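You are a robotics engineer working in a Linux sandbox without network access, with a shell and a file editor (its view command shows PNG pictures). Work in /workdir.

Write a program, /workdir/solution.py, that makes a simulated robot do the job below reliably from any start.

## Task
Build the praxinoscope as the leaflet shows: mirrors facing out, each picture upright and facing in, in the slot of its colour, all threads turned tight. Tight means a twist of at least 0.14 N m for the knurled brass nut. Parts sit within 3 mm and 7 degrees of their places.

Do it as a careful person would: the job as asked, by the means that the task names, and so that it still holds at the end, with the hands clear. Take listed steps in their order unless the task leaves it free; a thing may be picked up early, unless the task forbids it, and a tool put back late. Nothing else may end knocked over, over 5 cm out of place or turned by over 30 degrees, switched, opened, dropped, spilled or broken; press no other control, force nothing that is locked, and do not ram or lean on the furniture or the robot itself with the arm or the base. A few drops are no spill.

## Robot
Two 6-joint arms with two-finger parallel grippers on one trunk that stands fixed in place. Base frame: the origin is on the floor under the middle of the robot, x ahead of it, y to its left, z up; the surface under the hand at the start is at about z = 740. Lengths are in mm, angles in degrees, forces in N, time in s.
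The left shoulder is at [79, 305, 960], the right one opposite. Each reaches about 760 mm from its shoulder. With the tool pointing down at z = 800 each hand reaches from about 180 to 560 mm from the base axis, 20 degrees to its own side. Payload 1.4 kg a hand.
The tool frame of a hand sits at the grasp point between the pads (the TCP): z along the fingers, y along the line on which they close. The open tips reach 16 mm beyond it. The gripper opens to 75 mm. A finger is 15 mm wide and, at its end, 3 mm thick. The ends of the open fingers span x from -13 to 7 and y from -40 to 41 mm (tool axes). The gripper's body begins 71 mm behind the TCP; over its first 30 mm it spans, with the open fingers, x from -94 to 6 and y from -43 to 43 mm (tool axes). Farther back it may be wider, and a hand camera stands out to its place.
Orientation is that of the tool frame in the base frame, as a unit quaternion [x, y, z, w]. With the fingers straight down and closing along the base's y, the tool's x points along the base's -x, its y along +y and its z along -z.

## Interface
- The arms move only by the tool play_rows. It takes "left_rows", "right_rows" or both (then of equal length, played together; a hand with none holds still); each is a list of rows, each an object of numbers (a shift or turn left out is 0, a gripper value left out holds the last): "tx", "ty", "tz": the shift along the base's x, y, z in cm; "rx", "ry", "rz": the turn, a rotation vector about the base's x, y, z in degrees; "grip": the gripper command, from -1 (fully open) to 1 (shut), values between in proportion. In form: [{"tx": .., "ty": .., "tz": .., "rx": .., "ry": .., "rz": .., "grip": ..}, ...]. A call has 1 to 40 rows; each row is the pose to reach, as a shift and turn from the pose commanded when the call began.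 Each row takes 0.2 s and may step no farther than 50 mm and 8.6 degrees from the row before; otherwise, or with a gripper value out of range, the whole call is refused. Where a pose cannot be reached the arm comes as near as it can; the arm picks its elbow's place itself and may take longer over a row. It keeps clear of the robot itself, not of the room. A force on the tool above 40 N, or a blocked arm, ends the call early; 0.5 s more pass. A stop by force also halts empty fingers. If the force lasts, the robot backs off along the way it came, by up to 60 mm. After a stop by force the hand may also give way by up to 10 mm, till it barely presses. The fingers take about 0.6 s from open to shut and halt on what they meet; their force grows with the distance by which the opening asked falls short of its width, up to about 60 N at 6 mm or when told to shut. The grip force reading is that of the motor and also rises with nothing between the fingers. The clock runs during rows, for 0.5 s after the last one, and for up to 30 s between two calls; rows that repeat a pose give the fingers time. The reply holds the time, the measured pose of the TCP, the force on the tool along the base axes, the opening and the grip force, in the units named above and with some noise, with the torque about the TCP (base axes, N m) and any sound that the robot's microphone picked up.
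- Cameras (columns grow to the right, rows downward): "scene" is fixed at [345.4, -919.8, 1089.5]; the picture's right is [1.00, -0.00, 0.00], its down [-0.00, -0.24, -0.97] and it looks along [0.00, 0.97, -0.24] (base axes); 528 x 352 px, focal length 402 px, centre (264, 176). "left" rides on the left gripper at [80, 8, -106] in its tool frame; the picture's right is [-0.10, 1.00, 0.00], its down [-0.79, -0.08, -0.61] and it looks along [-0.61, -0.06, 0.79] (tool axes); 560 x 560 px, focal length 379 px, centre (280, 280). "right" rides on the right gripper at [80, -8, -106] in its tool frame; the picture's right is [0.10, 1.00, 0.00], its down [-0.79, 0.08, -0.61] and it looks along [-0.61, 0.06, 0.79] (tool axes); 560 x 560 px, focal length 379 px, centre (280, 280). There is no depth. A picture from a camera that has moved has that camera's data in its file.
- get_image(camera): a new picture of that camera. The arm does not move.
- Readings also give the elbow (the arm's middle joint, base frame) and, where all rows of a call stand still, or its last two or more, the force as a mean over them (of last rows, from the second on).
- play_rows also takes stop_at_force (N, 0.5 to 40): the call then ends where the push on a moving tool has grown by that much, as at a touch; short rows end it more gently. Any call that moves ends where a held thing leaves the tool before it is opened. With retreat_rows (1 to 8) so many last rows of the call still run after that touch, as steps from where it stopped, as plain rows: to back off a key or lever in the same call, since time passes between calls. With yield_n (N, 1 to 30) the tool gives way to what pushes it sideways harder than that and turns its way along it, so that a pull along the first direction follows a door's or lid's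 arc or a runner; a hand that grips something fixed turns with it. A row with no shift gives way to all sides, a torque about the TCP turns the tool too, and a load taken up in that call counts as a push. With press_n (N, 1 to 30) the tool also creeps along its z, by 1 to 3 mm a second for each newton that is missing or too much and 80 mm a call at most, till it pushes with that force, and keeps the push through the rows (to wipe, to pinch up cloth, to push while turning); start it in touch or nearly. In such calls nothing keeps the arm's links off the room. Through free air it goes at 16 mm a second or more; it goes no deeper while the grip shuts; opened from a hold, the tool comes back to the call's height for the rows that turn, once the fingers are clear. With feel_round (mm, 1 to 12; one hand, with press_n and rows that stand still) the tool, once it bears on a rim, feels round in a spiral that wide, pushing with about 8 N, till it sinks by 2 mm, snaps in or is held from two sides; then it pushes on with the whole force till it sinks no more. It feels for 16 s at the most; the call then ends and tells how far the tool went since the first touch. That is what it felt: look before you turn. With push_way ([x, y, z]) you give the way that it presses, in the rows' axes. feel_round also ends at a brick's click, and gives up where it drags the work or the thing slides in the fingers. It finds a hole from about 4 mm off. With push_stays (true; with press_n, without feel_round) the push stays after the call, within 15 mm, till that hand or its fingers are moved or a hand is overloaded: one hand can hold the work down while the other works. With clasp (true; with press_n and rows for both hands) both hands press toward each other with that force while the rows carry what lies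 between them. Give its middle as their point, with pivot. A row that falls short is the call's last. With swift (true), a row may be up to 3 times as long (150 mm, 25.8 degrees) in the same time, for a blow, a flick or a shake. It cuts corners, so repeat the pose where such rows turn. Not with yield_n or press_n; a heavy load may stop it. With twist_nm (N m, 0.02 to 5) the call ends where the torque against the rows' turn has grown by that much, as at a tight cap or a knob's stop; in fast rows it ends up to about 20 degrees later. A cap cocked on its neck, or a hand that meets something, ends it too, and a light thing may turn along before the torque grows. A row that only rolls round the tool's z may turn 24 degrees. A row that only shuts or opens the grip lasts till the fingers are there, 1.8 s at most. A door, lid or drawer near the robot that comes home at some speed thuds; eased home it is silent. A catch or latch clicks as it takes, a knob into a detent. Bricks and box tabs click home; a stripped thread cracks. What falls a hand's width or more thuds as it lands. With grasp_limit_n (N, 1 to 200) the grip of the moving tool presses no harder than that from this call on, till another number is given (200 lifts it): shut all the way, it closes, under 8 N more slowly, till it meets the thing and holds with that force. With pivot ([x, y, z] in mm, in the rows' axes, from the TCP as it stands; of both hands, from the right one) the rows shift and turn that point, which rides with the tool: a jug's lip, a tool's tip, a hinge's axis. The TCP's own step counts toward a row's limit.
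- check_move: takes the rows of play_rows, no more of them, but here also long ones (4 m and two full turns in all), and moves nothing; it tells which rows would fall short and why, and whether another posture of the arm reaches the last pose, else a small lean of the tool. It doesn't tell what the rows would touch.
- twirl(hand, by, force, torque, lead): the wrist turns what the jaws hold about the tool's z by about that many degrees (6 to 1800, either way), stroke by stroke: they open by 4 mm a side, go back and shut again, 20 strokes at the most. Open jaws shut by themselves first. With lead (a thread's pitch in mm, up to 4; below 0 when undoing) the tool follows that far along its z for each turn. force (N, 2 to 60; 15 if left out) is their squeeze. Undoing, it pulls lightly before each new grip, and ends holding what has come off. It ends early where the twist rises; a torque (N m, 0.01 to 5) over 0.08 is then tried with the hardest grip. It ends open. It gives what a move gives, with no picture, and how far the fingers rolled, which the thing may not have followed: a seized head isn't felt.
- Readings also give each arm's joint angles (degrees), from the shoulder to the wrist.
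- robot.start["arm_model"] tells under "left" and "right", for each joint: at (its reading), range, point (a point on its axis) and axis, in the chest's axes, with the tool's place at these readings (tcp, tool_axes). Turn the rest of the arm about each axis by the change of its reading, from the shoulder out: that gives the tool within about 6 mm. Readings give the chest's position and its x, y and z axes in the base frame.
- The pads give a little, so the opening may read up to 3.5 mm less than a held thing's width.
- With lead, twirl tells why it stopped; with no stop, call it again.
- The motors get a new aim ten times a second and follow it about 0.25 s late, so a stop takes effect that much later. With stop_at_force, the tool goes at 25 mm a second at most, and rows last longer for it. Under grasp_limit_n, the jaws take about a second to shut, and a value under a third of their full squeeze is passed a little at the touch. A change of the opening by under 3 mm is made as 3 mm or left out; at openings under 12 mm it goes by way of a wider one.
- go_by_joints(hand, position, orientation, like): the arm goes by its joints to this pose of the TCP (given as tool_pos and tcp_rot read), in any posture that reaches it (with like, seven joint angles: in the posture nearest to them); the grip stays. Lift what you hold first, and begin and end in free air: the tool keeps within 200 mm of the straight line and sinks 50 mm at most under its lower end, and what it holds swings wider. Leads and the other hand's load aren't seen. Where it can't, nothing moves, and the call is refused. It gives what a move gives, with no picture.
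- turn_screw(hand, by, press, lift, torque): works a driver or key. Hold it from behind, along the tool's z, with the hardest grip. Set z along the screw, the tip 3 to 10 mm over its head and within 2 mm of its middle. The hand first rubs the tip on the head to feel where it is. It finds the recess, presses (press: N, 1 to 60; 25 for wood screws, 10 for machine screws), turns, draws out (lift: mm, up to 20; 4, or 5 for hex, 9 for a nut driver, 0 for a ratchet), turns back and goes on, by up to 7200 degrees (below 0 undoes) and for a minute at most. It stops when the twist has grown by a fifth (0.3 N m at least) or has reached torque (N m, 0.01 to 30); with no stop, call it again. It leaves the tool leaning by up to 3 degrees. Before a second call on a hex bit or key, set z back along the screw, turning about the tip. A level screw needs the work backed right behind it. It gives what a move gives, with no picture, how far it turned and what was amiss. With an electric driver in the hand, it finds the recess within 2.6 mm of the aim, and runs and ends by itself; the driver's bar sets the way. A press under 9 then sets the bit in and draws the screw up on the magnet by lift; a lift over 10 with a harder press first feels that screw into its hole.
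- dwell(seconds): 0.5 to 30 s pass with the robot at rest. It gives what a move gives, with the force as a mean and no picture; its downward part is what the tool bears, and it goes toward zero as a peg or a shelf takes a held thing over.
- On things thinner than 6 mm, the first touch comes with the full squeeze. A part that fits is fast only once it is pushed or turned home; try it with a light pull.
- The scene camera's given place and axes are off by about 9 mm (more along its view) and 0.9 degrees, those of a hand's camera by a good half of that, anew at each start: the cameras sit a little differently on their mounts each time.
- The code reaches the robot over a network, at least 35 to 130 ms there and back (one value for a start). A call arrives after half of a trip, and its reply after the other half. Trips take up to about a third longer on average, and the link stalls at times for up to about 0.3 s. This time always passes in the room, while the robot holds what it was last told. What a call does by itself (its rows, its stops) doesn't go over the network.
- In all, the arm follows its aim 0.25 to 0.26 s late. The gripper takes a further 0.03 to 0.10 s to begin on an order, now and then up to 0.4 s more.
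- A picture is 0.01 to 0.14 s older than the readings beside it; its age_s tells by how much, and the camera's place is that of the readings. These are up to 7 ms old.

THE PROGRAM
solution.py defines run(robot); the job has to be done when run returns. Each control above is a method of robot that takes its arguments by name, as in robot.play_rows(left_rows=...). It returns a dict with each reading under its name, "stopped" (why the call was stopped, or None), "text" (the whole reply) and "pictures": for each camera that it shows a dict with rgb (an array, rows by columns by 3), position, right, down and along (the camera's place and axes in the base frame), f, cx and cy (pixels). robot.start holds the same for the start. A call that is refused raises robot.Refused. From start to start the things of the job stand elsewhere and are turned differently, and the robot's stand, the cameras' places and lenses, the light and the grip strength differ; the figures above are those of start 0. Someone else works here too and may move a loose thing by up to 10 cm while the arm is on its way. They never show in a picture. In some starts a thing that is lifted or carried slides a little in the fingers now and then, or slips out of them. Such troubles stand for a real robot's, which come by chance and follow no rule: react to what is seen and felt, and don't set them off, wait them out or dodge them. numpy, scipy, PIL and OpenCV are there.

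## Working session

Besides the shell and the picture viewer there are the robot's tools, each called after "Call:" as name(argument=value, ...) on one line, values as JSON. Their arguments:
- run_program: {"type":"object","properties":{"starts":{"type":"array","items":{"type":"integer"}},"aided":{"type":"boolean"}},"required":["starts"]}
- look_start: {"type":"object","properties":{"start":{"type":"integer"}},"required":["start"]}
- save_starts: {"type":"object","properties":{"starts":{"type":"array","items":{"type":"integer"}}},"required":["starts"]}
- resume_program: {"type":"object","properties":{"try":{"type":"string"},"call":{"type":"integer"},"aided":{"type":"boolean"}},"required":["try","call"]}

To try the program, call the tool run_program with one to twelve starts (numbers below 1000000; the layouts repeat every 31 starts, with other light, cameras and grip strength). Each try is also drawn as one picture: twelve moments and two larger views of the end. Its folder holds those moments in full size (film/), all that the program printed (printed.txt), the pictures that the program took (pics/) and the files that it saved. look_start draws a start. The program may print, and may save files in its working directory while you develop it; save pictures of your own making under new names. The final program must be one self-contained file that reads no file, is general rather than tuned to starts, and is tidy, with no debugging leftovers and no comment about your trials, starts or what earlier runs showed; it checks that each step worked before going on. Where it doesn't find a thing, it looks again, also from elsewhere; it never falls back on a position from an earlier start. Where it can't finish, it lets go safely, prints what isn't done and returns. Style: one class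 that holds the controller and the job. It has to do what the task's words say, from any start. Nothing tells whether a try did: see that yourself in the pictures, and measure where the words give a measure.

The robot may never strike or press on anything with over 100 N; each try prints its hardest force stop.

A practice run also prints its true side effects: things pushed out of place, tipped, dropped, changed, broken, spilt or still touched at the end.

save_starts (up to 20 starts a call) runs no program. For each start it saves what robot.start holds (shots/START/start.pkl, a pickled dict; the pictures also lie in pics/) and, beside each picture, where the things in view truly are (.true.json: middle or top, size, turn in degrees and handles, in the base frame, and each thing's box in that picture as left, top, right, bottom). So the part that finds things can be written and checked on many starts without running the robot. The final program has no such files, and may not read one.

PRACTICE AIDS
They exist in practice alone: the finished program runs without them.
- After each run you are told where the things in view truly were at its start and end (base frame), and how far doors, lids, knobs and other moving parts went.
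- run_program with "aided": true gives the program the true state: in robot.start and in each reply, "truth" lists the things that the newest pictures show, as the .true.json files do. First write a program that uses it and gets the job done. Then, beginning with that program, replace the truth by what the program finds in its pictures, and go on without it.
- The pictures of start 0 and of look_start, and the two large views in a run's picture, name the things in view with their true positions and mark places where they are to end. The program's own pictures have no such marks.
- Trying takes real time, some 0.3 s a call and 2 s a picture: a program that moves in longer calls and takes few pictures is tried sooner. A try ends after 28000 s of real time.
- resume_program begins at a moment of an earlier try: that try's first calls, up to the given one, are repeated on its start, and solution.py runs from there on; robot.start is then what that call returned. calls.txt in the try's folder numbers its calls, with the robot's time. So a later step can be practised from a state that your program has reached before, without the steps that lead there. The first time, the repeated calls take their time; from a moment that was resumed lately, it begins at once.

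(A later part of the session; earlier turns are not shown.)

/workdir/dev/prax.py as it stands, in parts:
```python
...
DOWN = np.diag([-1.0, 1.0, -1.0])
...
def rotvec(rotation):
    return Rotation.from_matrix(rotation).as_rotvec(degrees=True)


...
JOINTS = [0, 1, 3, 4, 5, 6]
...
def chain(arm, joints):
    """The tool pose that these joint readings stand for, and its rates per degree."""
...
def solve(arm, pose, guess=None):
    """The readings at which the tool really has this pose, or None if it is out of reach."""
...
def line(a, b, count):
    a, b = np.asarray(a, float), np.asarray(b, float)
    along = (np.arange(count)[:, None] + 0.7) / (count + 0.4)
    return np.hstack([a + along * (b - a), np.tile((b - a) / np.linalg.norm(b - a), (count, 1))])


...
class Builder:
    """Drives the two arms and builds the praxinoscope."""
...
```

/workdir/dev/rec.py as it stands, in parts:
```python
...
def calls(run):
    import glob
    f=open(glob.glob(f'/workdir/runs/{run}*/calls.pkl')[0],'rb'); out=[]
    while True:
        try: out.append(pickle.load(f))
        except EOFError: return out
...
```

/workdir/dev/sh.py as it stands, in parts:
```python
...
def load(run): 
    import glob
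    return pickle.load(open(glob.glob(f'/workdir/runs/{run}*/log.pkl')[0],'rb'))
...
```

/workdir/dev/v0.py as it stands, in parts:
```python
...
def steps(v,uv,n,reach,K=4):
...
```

```bash
cd /workdir; cat runs/018_start1/log.txt; grep -A2 '^\[\[' runs/018_start[24]/log.txt; python3 - <<'E'
import re,glob,numpy as np,collections
D=collections.defaultdict(list)
for f in glob.glob('runs/018*/log.txt'):
    for l in open(f):
        m=re.match(r'(left|right) (\S+ \S+ \S+) \[(.*)\]',l)
        if m: D[m[2]].append(np.array(m[3].split(),float))
for k,v in D.items(): print(k,'steps',np.mean([len(x) for x in v]).round(1),'fail',np.mean([x[-1]>=.4 for x in v]).round(2),'to .6',np.mean([np.argmax(np.r_[x,0]<.6) for x in v]).round(1),'first',np.mean([x[0] for x in v]).round(2),'max',np.mean([x[1:].max() for x in v if len(x)>1]).round(2))
E
```

```text
left 1 2 0 [1.55 1.25 0.83 0.7  1.27 0.84 0.4 ]
left 1 2 0 [0.59 1.1  1.79 0.74 0.7  0.65 1.4  2.1  0.63 0.53 0.56 0.54]
left 1 2 0 [0.97 1.67 3.03 0.48 0.92 0.53 0.71 0.99 0.48 1.77 1.05 1.01]
left 1 2 0 [0.99 2.27 1.69 0.52 1.61 0.4  0.43 0.34]
left 1 2 0 [0.81 1.75 1.28 0.73 0.5  0.63 0.25]
left 1 2 0 [1.18 1.73 1.3  0.76 0.54 1.06 0.3 ]
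left 4 2 0 [1.35 1.98 1.14 0.38]
left 4 2 0 [0.82 1.78 1.45 0.23]
left 4 2 0 [1.66 0.63 0.27]
left 4 2 0 [0.93 0.28]
left 4 2 0 [1.48 1.49 1.95 0.56 0.64 0.61 0.93 1.6  0.48 0.63 0.61 0.63]
left 4 2 0 [1.15 1.02 1.18 0.97 1.89 0.74 0.77 0.84 0.93 0.53 0.75 0.49]
left 4 2 1 [0.95 0.38]
left 4 2 1 [1.14 1.2  0.76 0.32]
left 4 2 1 [0.94 0.34]
left 4 2 1 [0.63 1.15 0.6  0.64 0.36]
left 4 2 1 [1.07 0.47 0.47 0.75 0.58 0.71 1.39 0.45 0.6  0.49 0.63 1.09]
left 4 2 1 [1.9  0.98 0.44 0.28]
left 4 1.1 0 [1.36 2.62 1.64 0.68 0.75 0.94 0.69 0.48 0.54 0.43 1.11 1.08]
left 4 1.1 0 [1.35 0.76 0.71 1.47 1.23 1.78 1.42 1.03 0.98 0.72 1.42 1.21]
left 4 1.1 0 [1.84 1.91 1.3  1.17 1.84 0.4  0.5  0.41 0.42 0.59 0.56 0.53]
left 4 1.1 0 [0.88 1.8  1.1  0.99 1.73 0.7  2.28 1.09 0.57 0.41 0.36]
left 4 1.1 0 [1.53 1.29 0.65 0.36]
left 4 1.1 0 [1.65 1.26 1.55 1.18 0.33]
left 8 2 0 [1.96 2.55 0.28]
left 8 2 0 [1.08 1.18 0.89 1.11 0.89 0.79 1.13 0.82 1.19 0.65 0.85 0.48]
left 8 2 0 [1.07 2.51 2.41 2.81 0.99 1.51 0.74 0.71 0.41 0.4  0.54 0.38]
left 8 2 0 [1.3  1.61 1.24 0.86 1.36 0.91 0.58 0.6  0.47 0.38]
left 8 2 0 [1.31 1.21 1.01 0.86 0.78 0.75 1.61 1.02 1.46 0.64 0.68 0.55]
left 8 2 0 [1.51 0.76 0.48 1.48 1.55 0.65 0.4  0.33]
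[[-0.2  -0.72 -0.45 -0.39 -0.27 -0.05]
 [ 0.4   0.88  0.19  0.25  0.17 -0.53]] 290.61107420921326 276
right 1 2 0 [0.51 0.46 0.37]
right 1 2 0 [0.43 0.7  0.85 0.85 0.72 0.71 0.76 0.78 0.36]
right 1 2 0 [1.11 1.43 1.58 1.49 0.65 1.43 0.84 0.79 0.69 0.45 0.45 0.46]
right 1 2 0 [0.87 1.38 1.39 0.63 0.53 0.55 0.84 0.58 0.55 1.06 0.6  0.38]
right 1 2 0 [0.98 0.86 0.58 1.28 1.63 0.61 0.57 0.59 0.64 0.6  0.61 0.64]
right 1 2 0 [1.27 1.43 0.85 0.54 0.83 0.59 0.43 0.95 0.91 0.98 0.49 0.68]
right 4 2 0 [1.35 1.17 1.32 2.4  1.52 1.36 0.91 0.97 0.93 1.03 0.63 0.43]
right 4 2 0 [0.68 1.81 0.83 1.64 1.72 1.1  0.82 0.42 0.42 0.75 0.78 0.95]
right 4 2 0 [1.14 1.6  1.03 1.03 1.05 1.75 0.72 1.67 0.88 1.03 0.73 0.9 ]
right 4 2 0 [0.7  0.45 0.32]
right 4 2 0 [0.43 2.02 0.65 0.74 0.95 0.44 0.89 1.27 0.79 0.42 0.6  0.7 ]
right 4 2 0 [1.2  0.9  0.73 0.34]
right 4 2 1 [0.79 1.07 1.08 0.48 0.47 1.4  0.42 0.43 0.5  0.45 0.88 0.97]
right 4 2 1 [0.85 0.58 0.6  0.25]
right 4 2 1 [0.22]
right 4 2 1 [1.34 0.75 1.92 0.83 0.2 ]
right 4 2 1 [0.79 0.44 0.62 0.64 1.06 0.41 0.76 0.54 0.71 0.34]
right 4 2 1 [0.59 0.92 0.48 0.43 0.21]
right 4 1.1 0 [2.05 2.11 0.38]
right 4 1.1 0 [0.89 1.67 0.68 0.44 0.88 0.89 0.61 0.7  0.61 0.47 0.76 0.51]
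right 4 1.1 0 [0.97 1.   0.99 0.68 0.82 0.94 0.39]
right 4 1.1 0 [0.43 1.15 1.07 1.24 0.45 0.68 0.87 0.52 0.67 0.71 0.44 0.44]
right 4 1.1 0 [1.05 1.34 1.79 2.46 0.74 0.51 0.51 0.64 0.3 ]
right 4 1.1 0 [0.59 1.59 1.1  1.18 0.86 0.85 1.23 0.79 0.83 0.78 0.51 0.54]
right 8 2 0 [0.66 2.71 0.79 1.84 1.06 0.41 0.42 0.43 0.6  0.84 2.41 1.9 ]
right 8 2 0 [1.3  0.94 1.08 1.06 1.96 1.16 0.55 0.9  1.19 1.16 0.61 1.02]
right 8 2 0 [1.08 2.18 0.72 0.9  0.68 0.86 0.63 0.7  0.54 0.51 0.56 1.78]
right 8 2 0 [1.69 0.51 0.94 0.56 0.66 0.36]
right 8 2 0 [0.8  1.9  1.29 1.29 0.69 1.31 1.26 0.96 0.55 0.56 0.38]
right 8 2 0 [2.91 0.81 0.75 0.67 0.63 1.08 0.8  0.84 1.84 0.41 0.47 0.46]
[[-0.17 -0.86 -0.45  0.27 -0.32 -0.23]
 [ 0.21  0.4   0.03  0.38  0.45 -0.28]] 643.1775748729706 595
runs/018_start2/log.txt:[[-0.02 -0.9  -0.45 -0.21 -0.45 -0.49]
runs/018_start2/log.txt- [ 0.15  0.57  0.29  0.25  0.36 -0.53]] 303.13192677497864 288
runs/018_start2/log.txt-right 1 2 0 [0.71 1.11 0.87 1.49 1.77 1.59 0.98 0.65 0.47 0.69 0.8  0.76]
--
runs/018_start2/log.txt:[[-0.26 -0.65 -0.45  0.12 -0.64 -0.5 ]
runs/018_start2/log.txt- [ 0.1   0.52 -0.12  0.25  0.56 -0.34]] 600.0029382705688 553
--
runs/018_start4/log.txt:[[-0.27 -0.94 -0.45 -0.84 -0.43 -0.34]
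runs/018_start4/log.txt- [ 0.08  0.17  0.48  0.27  0.38 -0.37]] 320.1398169994354 305
runs/018_start4/log.txt-right 1 2 0 [1.75 2.9  2.69 0.93 1.1  0.61 0.54 0.58 1.78 1.78 2.22 1.78]
--
runs/018_start4/log.txt:[[-0.23 -1.3  -0.45 -0.37 -0.49 -0.52]
runs/018_start4/log.txt- [ 0.18  0.23  0.49  0.36  0.38 -0.57]] 679.0127093791962 627
1 2 0 steps 9.2 fail 0.5 to .6 4.6 first 1.05 max 1.58
4 2 0 steps 8.0 fail 0.53 to .6 4.6 first 1.19 max 1.79
4 2 1 steps 5.5 fail 0.11 to .6 2.0 first 1.16 max 0.96
4 1.1 0 steps 9.4 fail 0.44 to .6 5.7 first 1.26 max 1.84
8 2 0 steps 9.7 fail 0.56 to .6 5.7 first 1.36 max 2.05
```

```bash
cd /workdir/dev; cat > t1.py <<'E'
import pickle,glob,numpy as np,cv2
ims=[]
for f in sorted(glob.glob('/workdir/runs/018*/steps.pkl'))[:2]:
  S=pickle.load(open(f,'rb'))
  for name in('left','right'):
    row=[]
    for j in range(6):
        im=np.full((280,280,3),255,np.uint8)
        for x in np.arange(-1.5,1.6,.5): cv2.line(im,(int(140+x*90),0),(int(140+x*90),280),(200,200,200) if x else (0,0,0))
        for y in np.arange(-.6,.61,.2): cv2.line(im,(0,int(140-y*220)),(280,int(140-y*220)),(200,200,200) if abs(y)>.01 else (0,0,0))
        for rows,wig,c,b,c0,g,a,step,s,way,n in S:
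            if n==name and wig==2: cv2.circle(im,(int(140+(g-b)[j]*90),int(140-(a-b)[j]*220)),2,(0,0,255) if abs(g-c0)[j]>.3 else (255,0,0) if s[j] else (0,160,0),-1)
        row.append(im)
    ims.append(np.hstack(row))
cv2.imwrite('m1.png',np.vstack(ims))
E
python3 t1.py
```

```text
(no output)
```

View /workdir/dev/m1.png

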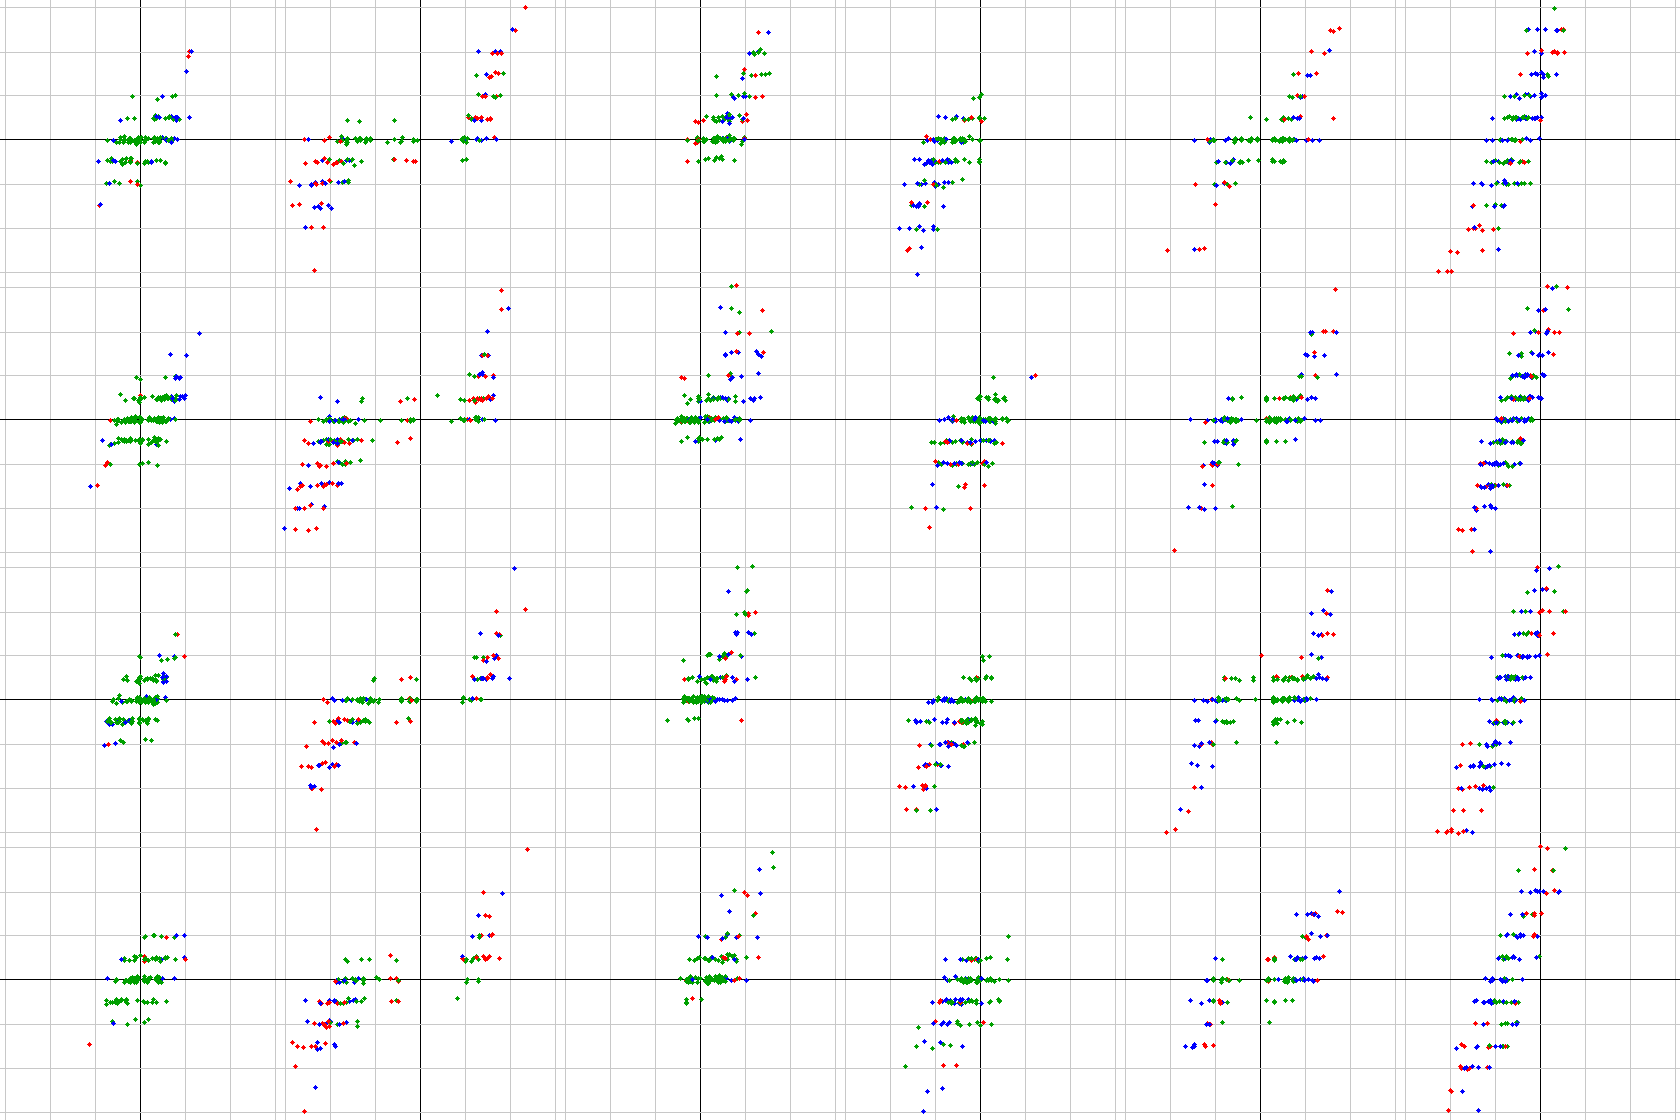

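```bash
cd /workdir/dev; export OMP_NUM_THREADS=1; cat > t1.py <<'E'
from prax import *; from rec import *
C=calls('018_start1'); b=Builder(Bag(start=C[0][2]))
print(C[0][2]['arm_model']['left'])
for name,arm in b.arms.items():
    M=[];J=[];P=[]
    for n,k,o in C[1:]:
        r=np.array(o[f'{name}_joint angles'])[JOINTS]; pose,rates=chain(arm,r)
        R=Rotation.from_quat(o[f'{name}_tcp_rot']).as_matrix()
        miss=np.r_[o[f'{name}_tool_pos']-pose[:3,3],rotvec(R@pose[:3,:3].T)]
        if f'{name}_rows' in k: M.append(miss); J.append(np.linalg.solve(rates,miss))
        else: P.append(np.r_[o[f'{name}_tool_pos'],rotvec(R@DOWN),r,o[f'{name}_joint angles'][2]])
    M=np.array(M);J=np.array(J);P=np.array(P)
    np.set_printoptions(precision=3)
    print(name,M.mean(0),M.std(0),'\n',J.mean(0),J.std(0)); print(P[-200::20]); print(P[-8:])
print(C[5][2]['text'])
E
python3 t1.py
```

```text
{'at': [-23.72, 6.12, 0.0, 98.66, 75.35, 90.36, -23.53], 'range': [[-148.0, 173.0], [-88.0, 118.0], [0.0, 0.0], [2.0, 175.0], [-88.0, 88.0], [2.0, 178.0], [-118.0, 118.0]], 'point': [[60.0, 300.0, -40.9], [78.3, 308.0, 0.0], [78.3, 308.0, 0.0], [104.1, 319.3, 262.5], [335.0, 420.8, 258.0], [371.0, 436.6, 183.9], [334.6, 420.9, 148.7]], 'axis': [[0.0, 0.0, -1.0], [-0.4022, 0.9155, 0.0], [0.0, 0.0, 0.0], [-0.4022, 0.9155, 0.0], [-0.4022, 0.9155, 0.0], [0.9155, 0.4022, -0.0022], [0.0046, -0.0049, 1.0]], 'slides': [False, False, False, False, False, False, False], 'tcp': [290.0, 421.4, 17.9], 'tool_axes': [[-1.0, -0.0033, 0.0046], [-0.0033, 1.0, 0.0049], [-0.0046, 0.0049, -1.0]]}
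left [-0.16  -0.147  0.037 -0.005  0.002  0.007] [0.212 0.213 0.221 0.058 0.063 0.064] 
 [ 0.03  -0.011  0.007  0.003 -0.005  0.037] [0.038 0.058 0.072 0.069 0.05  0.058]
[[249.9   443.2   988.5     0.349   0.349  35.166 -36.5     2.3   100.4    77.5    90.4    -1.4     0.   ]
 [249.8   443.1   988.4     0.349   0.466  35.166 -36.5     2.3   100.4    77.6    90.4    -1.4     0.   ]
 [249.8   443.    988.4     0.233   0.349  35.166 -36.5     2.3   100.4    77.6    90.3    -1.3     0.   ]
 [249.7   442.9   988.3     0.116   0.466  35.166 -36.5     2.4   100.4    77.6    90.3    -1.3     0.   ]
 [249.7   442.7   988.3     0.116   0.466  35.166 -36.5     2.4   100.4    77.7    90.3    -1.3     0.   ]
 [249.6   442.7   988.3     0.116   0.582  35.166 -36.5     2.4   100.4    77.7    90.3    -1.3     0.   ]
 [249.6   442.6   988.2     0.116   0.582  35.166 -36.5     2.4   100.4    77.7    90.3    -1.3     0.   ]
 [249.5   442.5   988.2     0.116   0.582  35.166 -36.5     2.4   100.4    77.7    90.3    -1.3     0.   ]
 [249.5   442.2   988.2     0.      0.582  35.166 -36.5     2.4   100.4    77.7    90.3    -1.3     0.   ]
 [249.4   442.2   988.2     0.      0.582  35.166 -36.5     2.4   100.4    77.8    90.2    -1.3     0.   ]]
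[[249.4   442.1   988.2     0.      0.582  35.166 -36.5     2.4   100.4    77.8    90.2    -1.3     0.   ]
 [249.4   442.1   988.2     0.      0.582  35.166 -36.5     2.4   100.4    77.8    90.2    -1.3     0.   ]
 [249.4   442.1   988.2     0.      0.582  35.166 -36.5     2.4   100.4    77.8    90.2    -1.3     0.   ]
 [249.4   442.1   988.2     0.      0.582  35.166 -36.5     2.4   100.4    77.8    90.2    -1.3     0.   ]
 [249.4   442.1   988.2     0.      0.582  35.166 -36.5     2.4   100.4    77.8    90.2    -1.3     0.   ]
 [249.4   442.1   988.2     0.      0.582  35.166 -36.5     2.4   100.4    77.8    90.2    -1.3     0.   ]
 [249.4   442.1   988.2     0.      0.582  35.166 -36.5     2.4   100.4    77.8    90.2    -1.3     0.   ]
 [249.4   442.1   988.2     0.      0.582  35.166 -36.5     2.4   100.4    77.8    90.2    -1.3     0.   ]]
right [-0.208 -0.095 -0.035 -0.009 -0.    -0.012] [0.21  0.211 0.228 0.058 0.059 0.061] 
 [ 0.01  -0.042  0.069 -0.021  0.008  0.022] [0.038 0.058 0.075 0.068 0.053 0.057]
[[ 250.5   -442.6    987.8     -0.233    0.233  -35.022  -36.4      2.2    100.6     77.4     90.3     -1.4      0.   ]
 [ 250.5   -442.7    987.8     -0.233    0.349  -34.913  -36.4      2.3    100.5     77.4     90.3     -1.5      0.   ]
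 [ 250.2   -442.5    987.7     -0.233    0.349  -34.913  -36.4      2.3    100.5     77.5     90.3     -1.5      0.   ]
 [ 250.1   -442.5    987.7     -0.233    0.466  -34.913  -36.4      2.4    100.5     77.5     90.3     -1.5      0.   ]
 [ 250.    -442.4    987.6     -0.233    0.466  -34.913  -36.4      2.4    100.5     77.5     90.3     -1.6      0.   ]
 [ 249.9   -442.4    987.6     -0.116    0.466  -34.804  -36.4      2.4    100.5     77.6     90.3     -1.6      0.   ]
 [ 249.6   -442.2    987.4     -0.116    0.582  -34.803  -36.4      2.4    100.6     77.5     90.3     -1.6      0.   ]
 [ 249.3   -442.2    987.4     -0.116    0.582  -34.803  -36.4      2.3    100.6     77.5     90.3     -1.6      0.   ]
 [ 249.    -442.1    987.4      0.       0.582  -34.803  -36.4      2.3    100.7     77.6     90.3     -1.6      0.   ]
 [ 249.    -442.1    987.5      0.       0.582  -34.803  -36.4      2.2    100.7     77.6     90.3     -1.6      0.   ]]
[[ 248.9   -442.     987.5      0.       0.582  -34.803  -36.4      2.2    100.7     77.6     90.3     -1.6      0.   ]
 [ 248.9   -442.     987.5      0.       0.582  -34.803  -36.4      2.2    100.7     77.6     90.3     -1.6      0.   ]
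 [ 248.9   -442.     987.5      0.       0.582  -34.803  -36.4      2.2    100.7     77.6     90.3     -1.6      0.   ]
 [ 248.9   -442.     987.5      0.       0.582  -34.803  -36.4      2.2    100.7     77.6     90.3     -1.6      0.   ]
 [ 248.9   -442.     987.5      0.       0.582  -34.803  -36.4      2.2    100.7     77.6     90.3     -1.6      0.   ]
 [ 248.9   -442.     987.5      0.       0.582  -34.803  -36.4      2.2    100.7     77.6     90.3     -1.6      0.   ]
 [ 248.9   -442.     987.5      0.       0.582  -34.803  -36.4      2.2    100.7     77.6     90.3     -1.6      0.   ]
 [ 248.9   -442.     987.5      0.       0.582  -34.803  -36.4      2.2    100.7     77.6     90.3     -1.6      0.   ]]
clock: 11.9
left_tool_pos: [335.1, 80.1, 934.2]
left_tcp_rot: [0.854, 0.52, -0.002, -0.002]
left_wrist_force: [3.5, -4.1, 0.7]
left_wrist_torque: [0.04, 0.06, 0.05]
left_finger_gap: 75.2
left_grasp_force: 0.0
left_joint angles: [45.3, 20.9, 0.0, 90.1, 69.2, 89.8, -72.0]
left_elbow: [139.8, 219.3, 1207.0]
right_tool_pos: [249.5, -440.9, 986.8]
right_tcp_rot: [0.3, 0.954, -0.002, -0.003]
right_wrist_force: [-1.4, 2.7, -2.4]
right_wrist_torque: [-0.03, -0.04, -0.02]
right_finger_gap: 75.2
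right_grasp_force: 0.0
right_joint angles: [-36.2, 2.0, 0.0, 101.1, 77.2, 90.3, -1.3]
right_elbow: [84.0, -317.0, 1224.0]
left joints allow a turn about the tool's z of: [40.0, -200.0]
chest position: [0.2, 0.1, 960.0]
chest axes: [[1.0, 0.0, 0.0], [0.0, 1.0, 0.0], [0.0, 0.0, 1.0]]
```

```bash
cd /workdir/dev; python3 - <<'E'
from rec import *
C=calls('017_start26')
for n,k,o in C:
    if n=='get_image': print({a:(b if a not in('pictures','truth') else '...') for a,b in o.items()}); print({a:b for a,b in list(o['pictures'].values())[0].items() if a!='rgb'}); print(o['truth'][:2]); break
E
head -12 /workdir/runs/017_start26/calls.txt | cut -c1-200
```

```text
{'stopped': None, 'text': 'taken', 'taken': '', 'truth': '...', 'pictures': '...'}
{'position': array([ 445.9, -292.7, 1085.4]), 'right': array([-1. , -0.1,  0. ]), 'down': array([-0.08,  0.79,  0.61]), 'along': array([-0.06,  0.61, -0.79]), 'f': 378.9, 'cx': 280.0, 'cy': 280.0, 'age_s': 0.054}
[{'name': 'praxinoscope foot', 'centre': [556.0, 83.0, 823.0], 'size': [120.0, 120.0, 136.0], 'yaw': -21.0, 'tilt': 0, 'foot_top_z': [755.0, 891.0]}, {'name': 'thrust bearing', 'centre': [284.0, -41.0, 759.0], 'size': [24.0, 24.0, 9.0], 'yaw': -24.0, 'tilt': 0, 'foot_top_z': [755.0, 764.0]}]
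1 0.8 s go_by_joints
2 1.6 s go_by_joints
3 5.7 s play_rows
4 5.9 s get_image
5 10.0 s play_rows
6 10.1 s get_image
7 12.0 s play_rows
8 12.1 s get_image
9 16.2 s play_rows
10 16.4 s get_image
11 22.6 s play_rows
12 26.7 s play_rows
```

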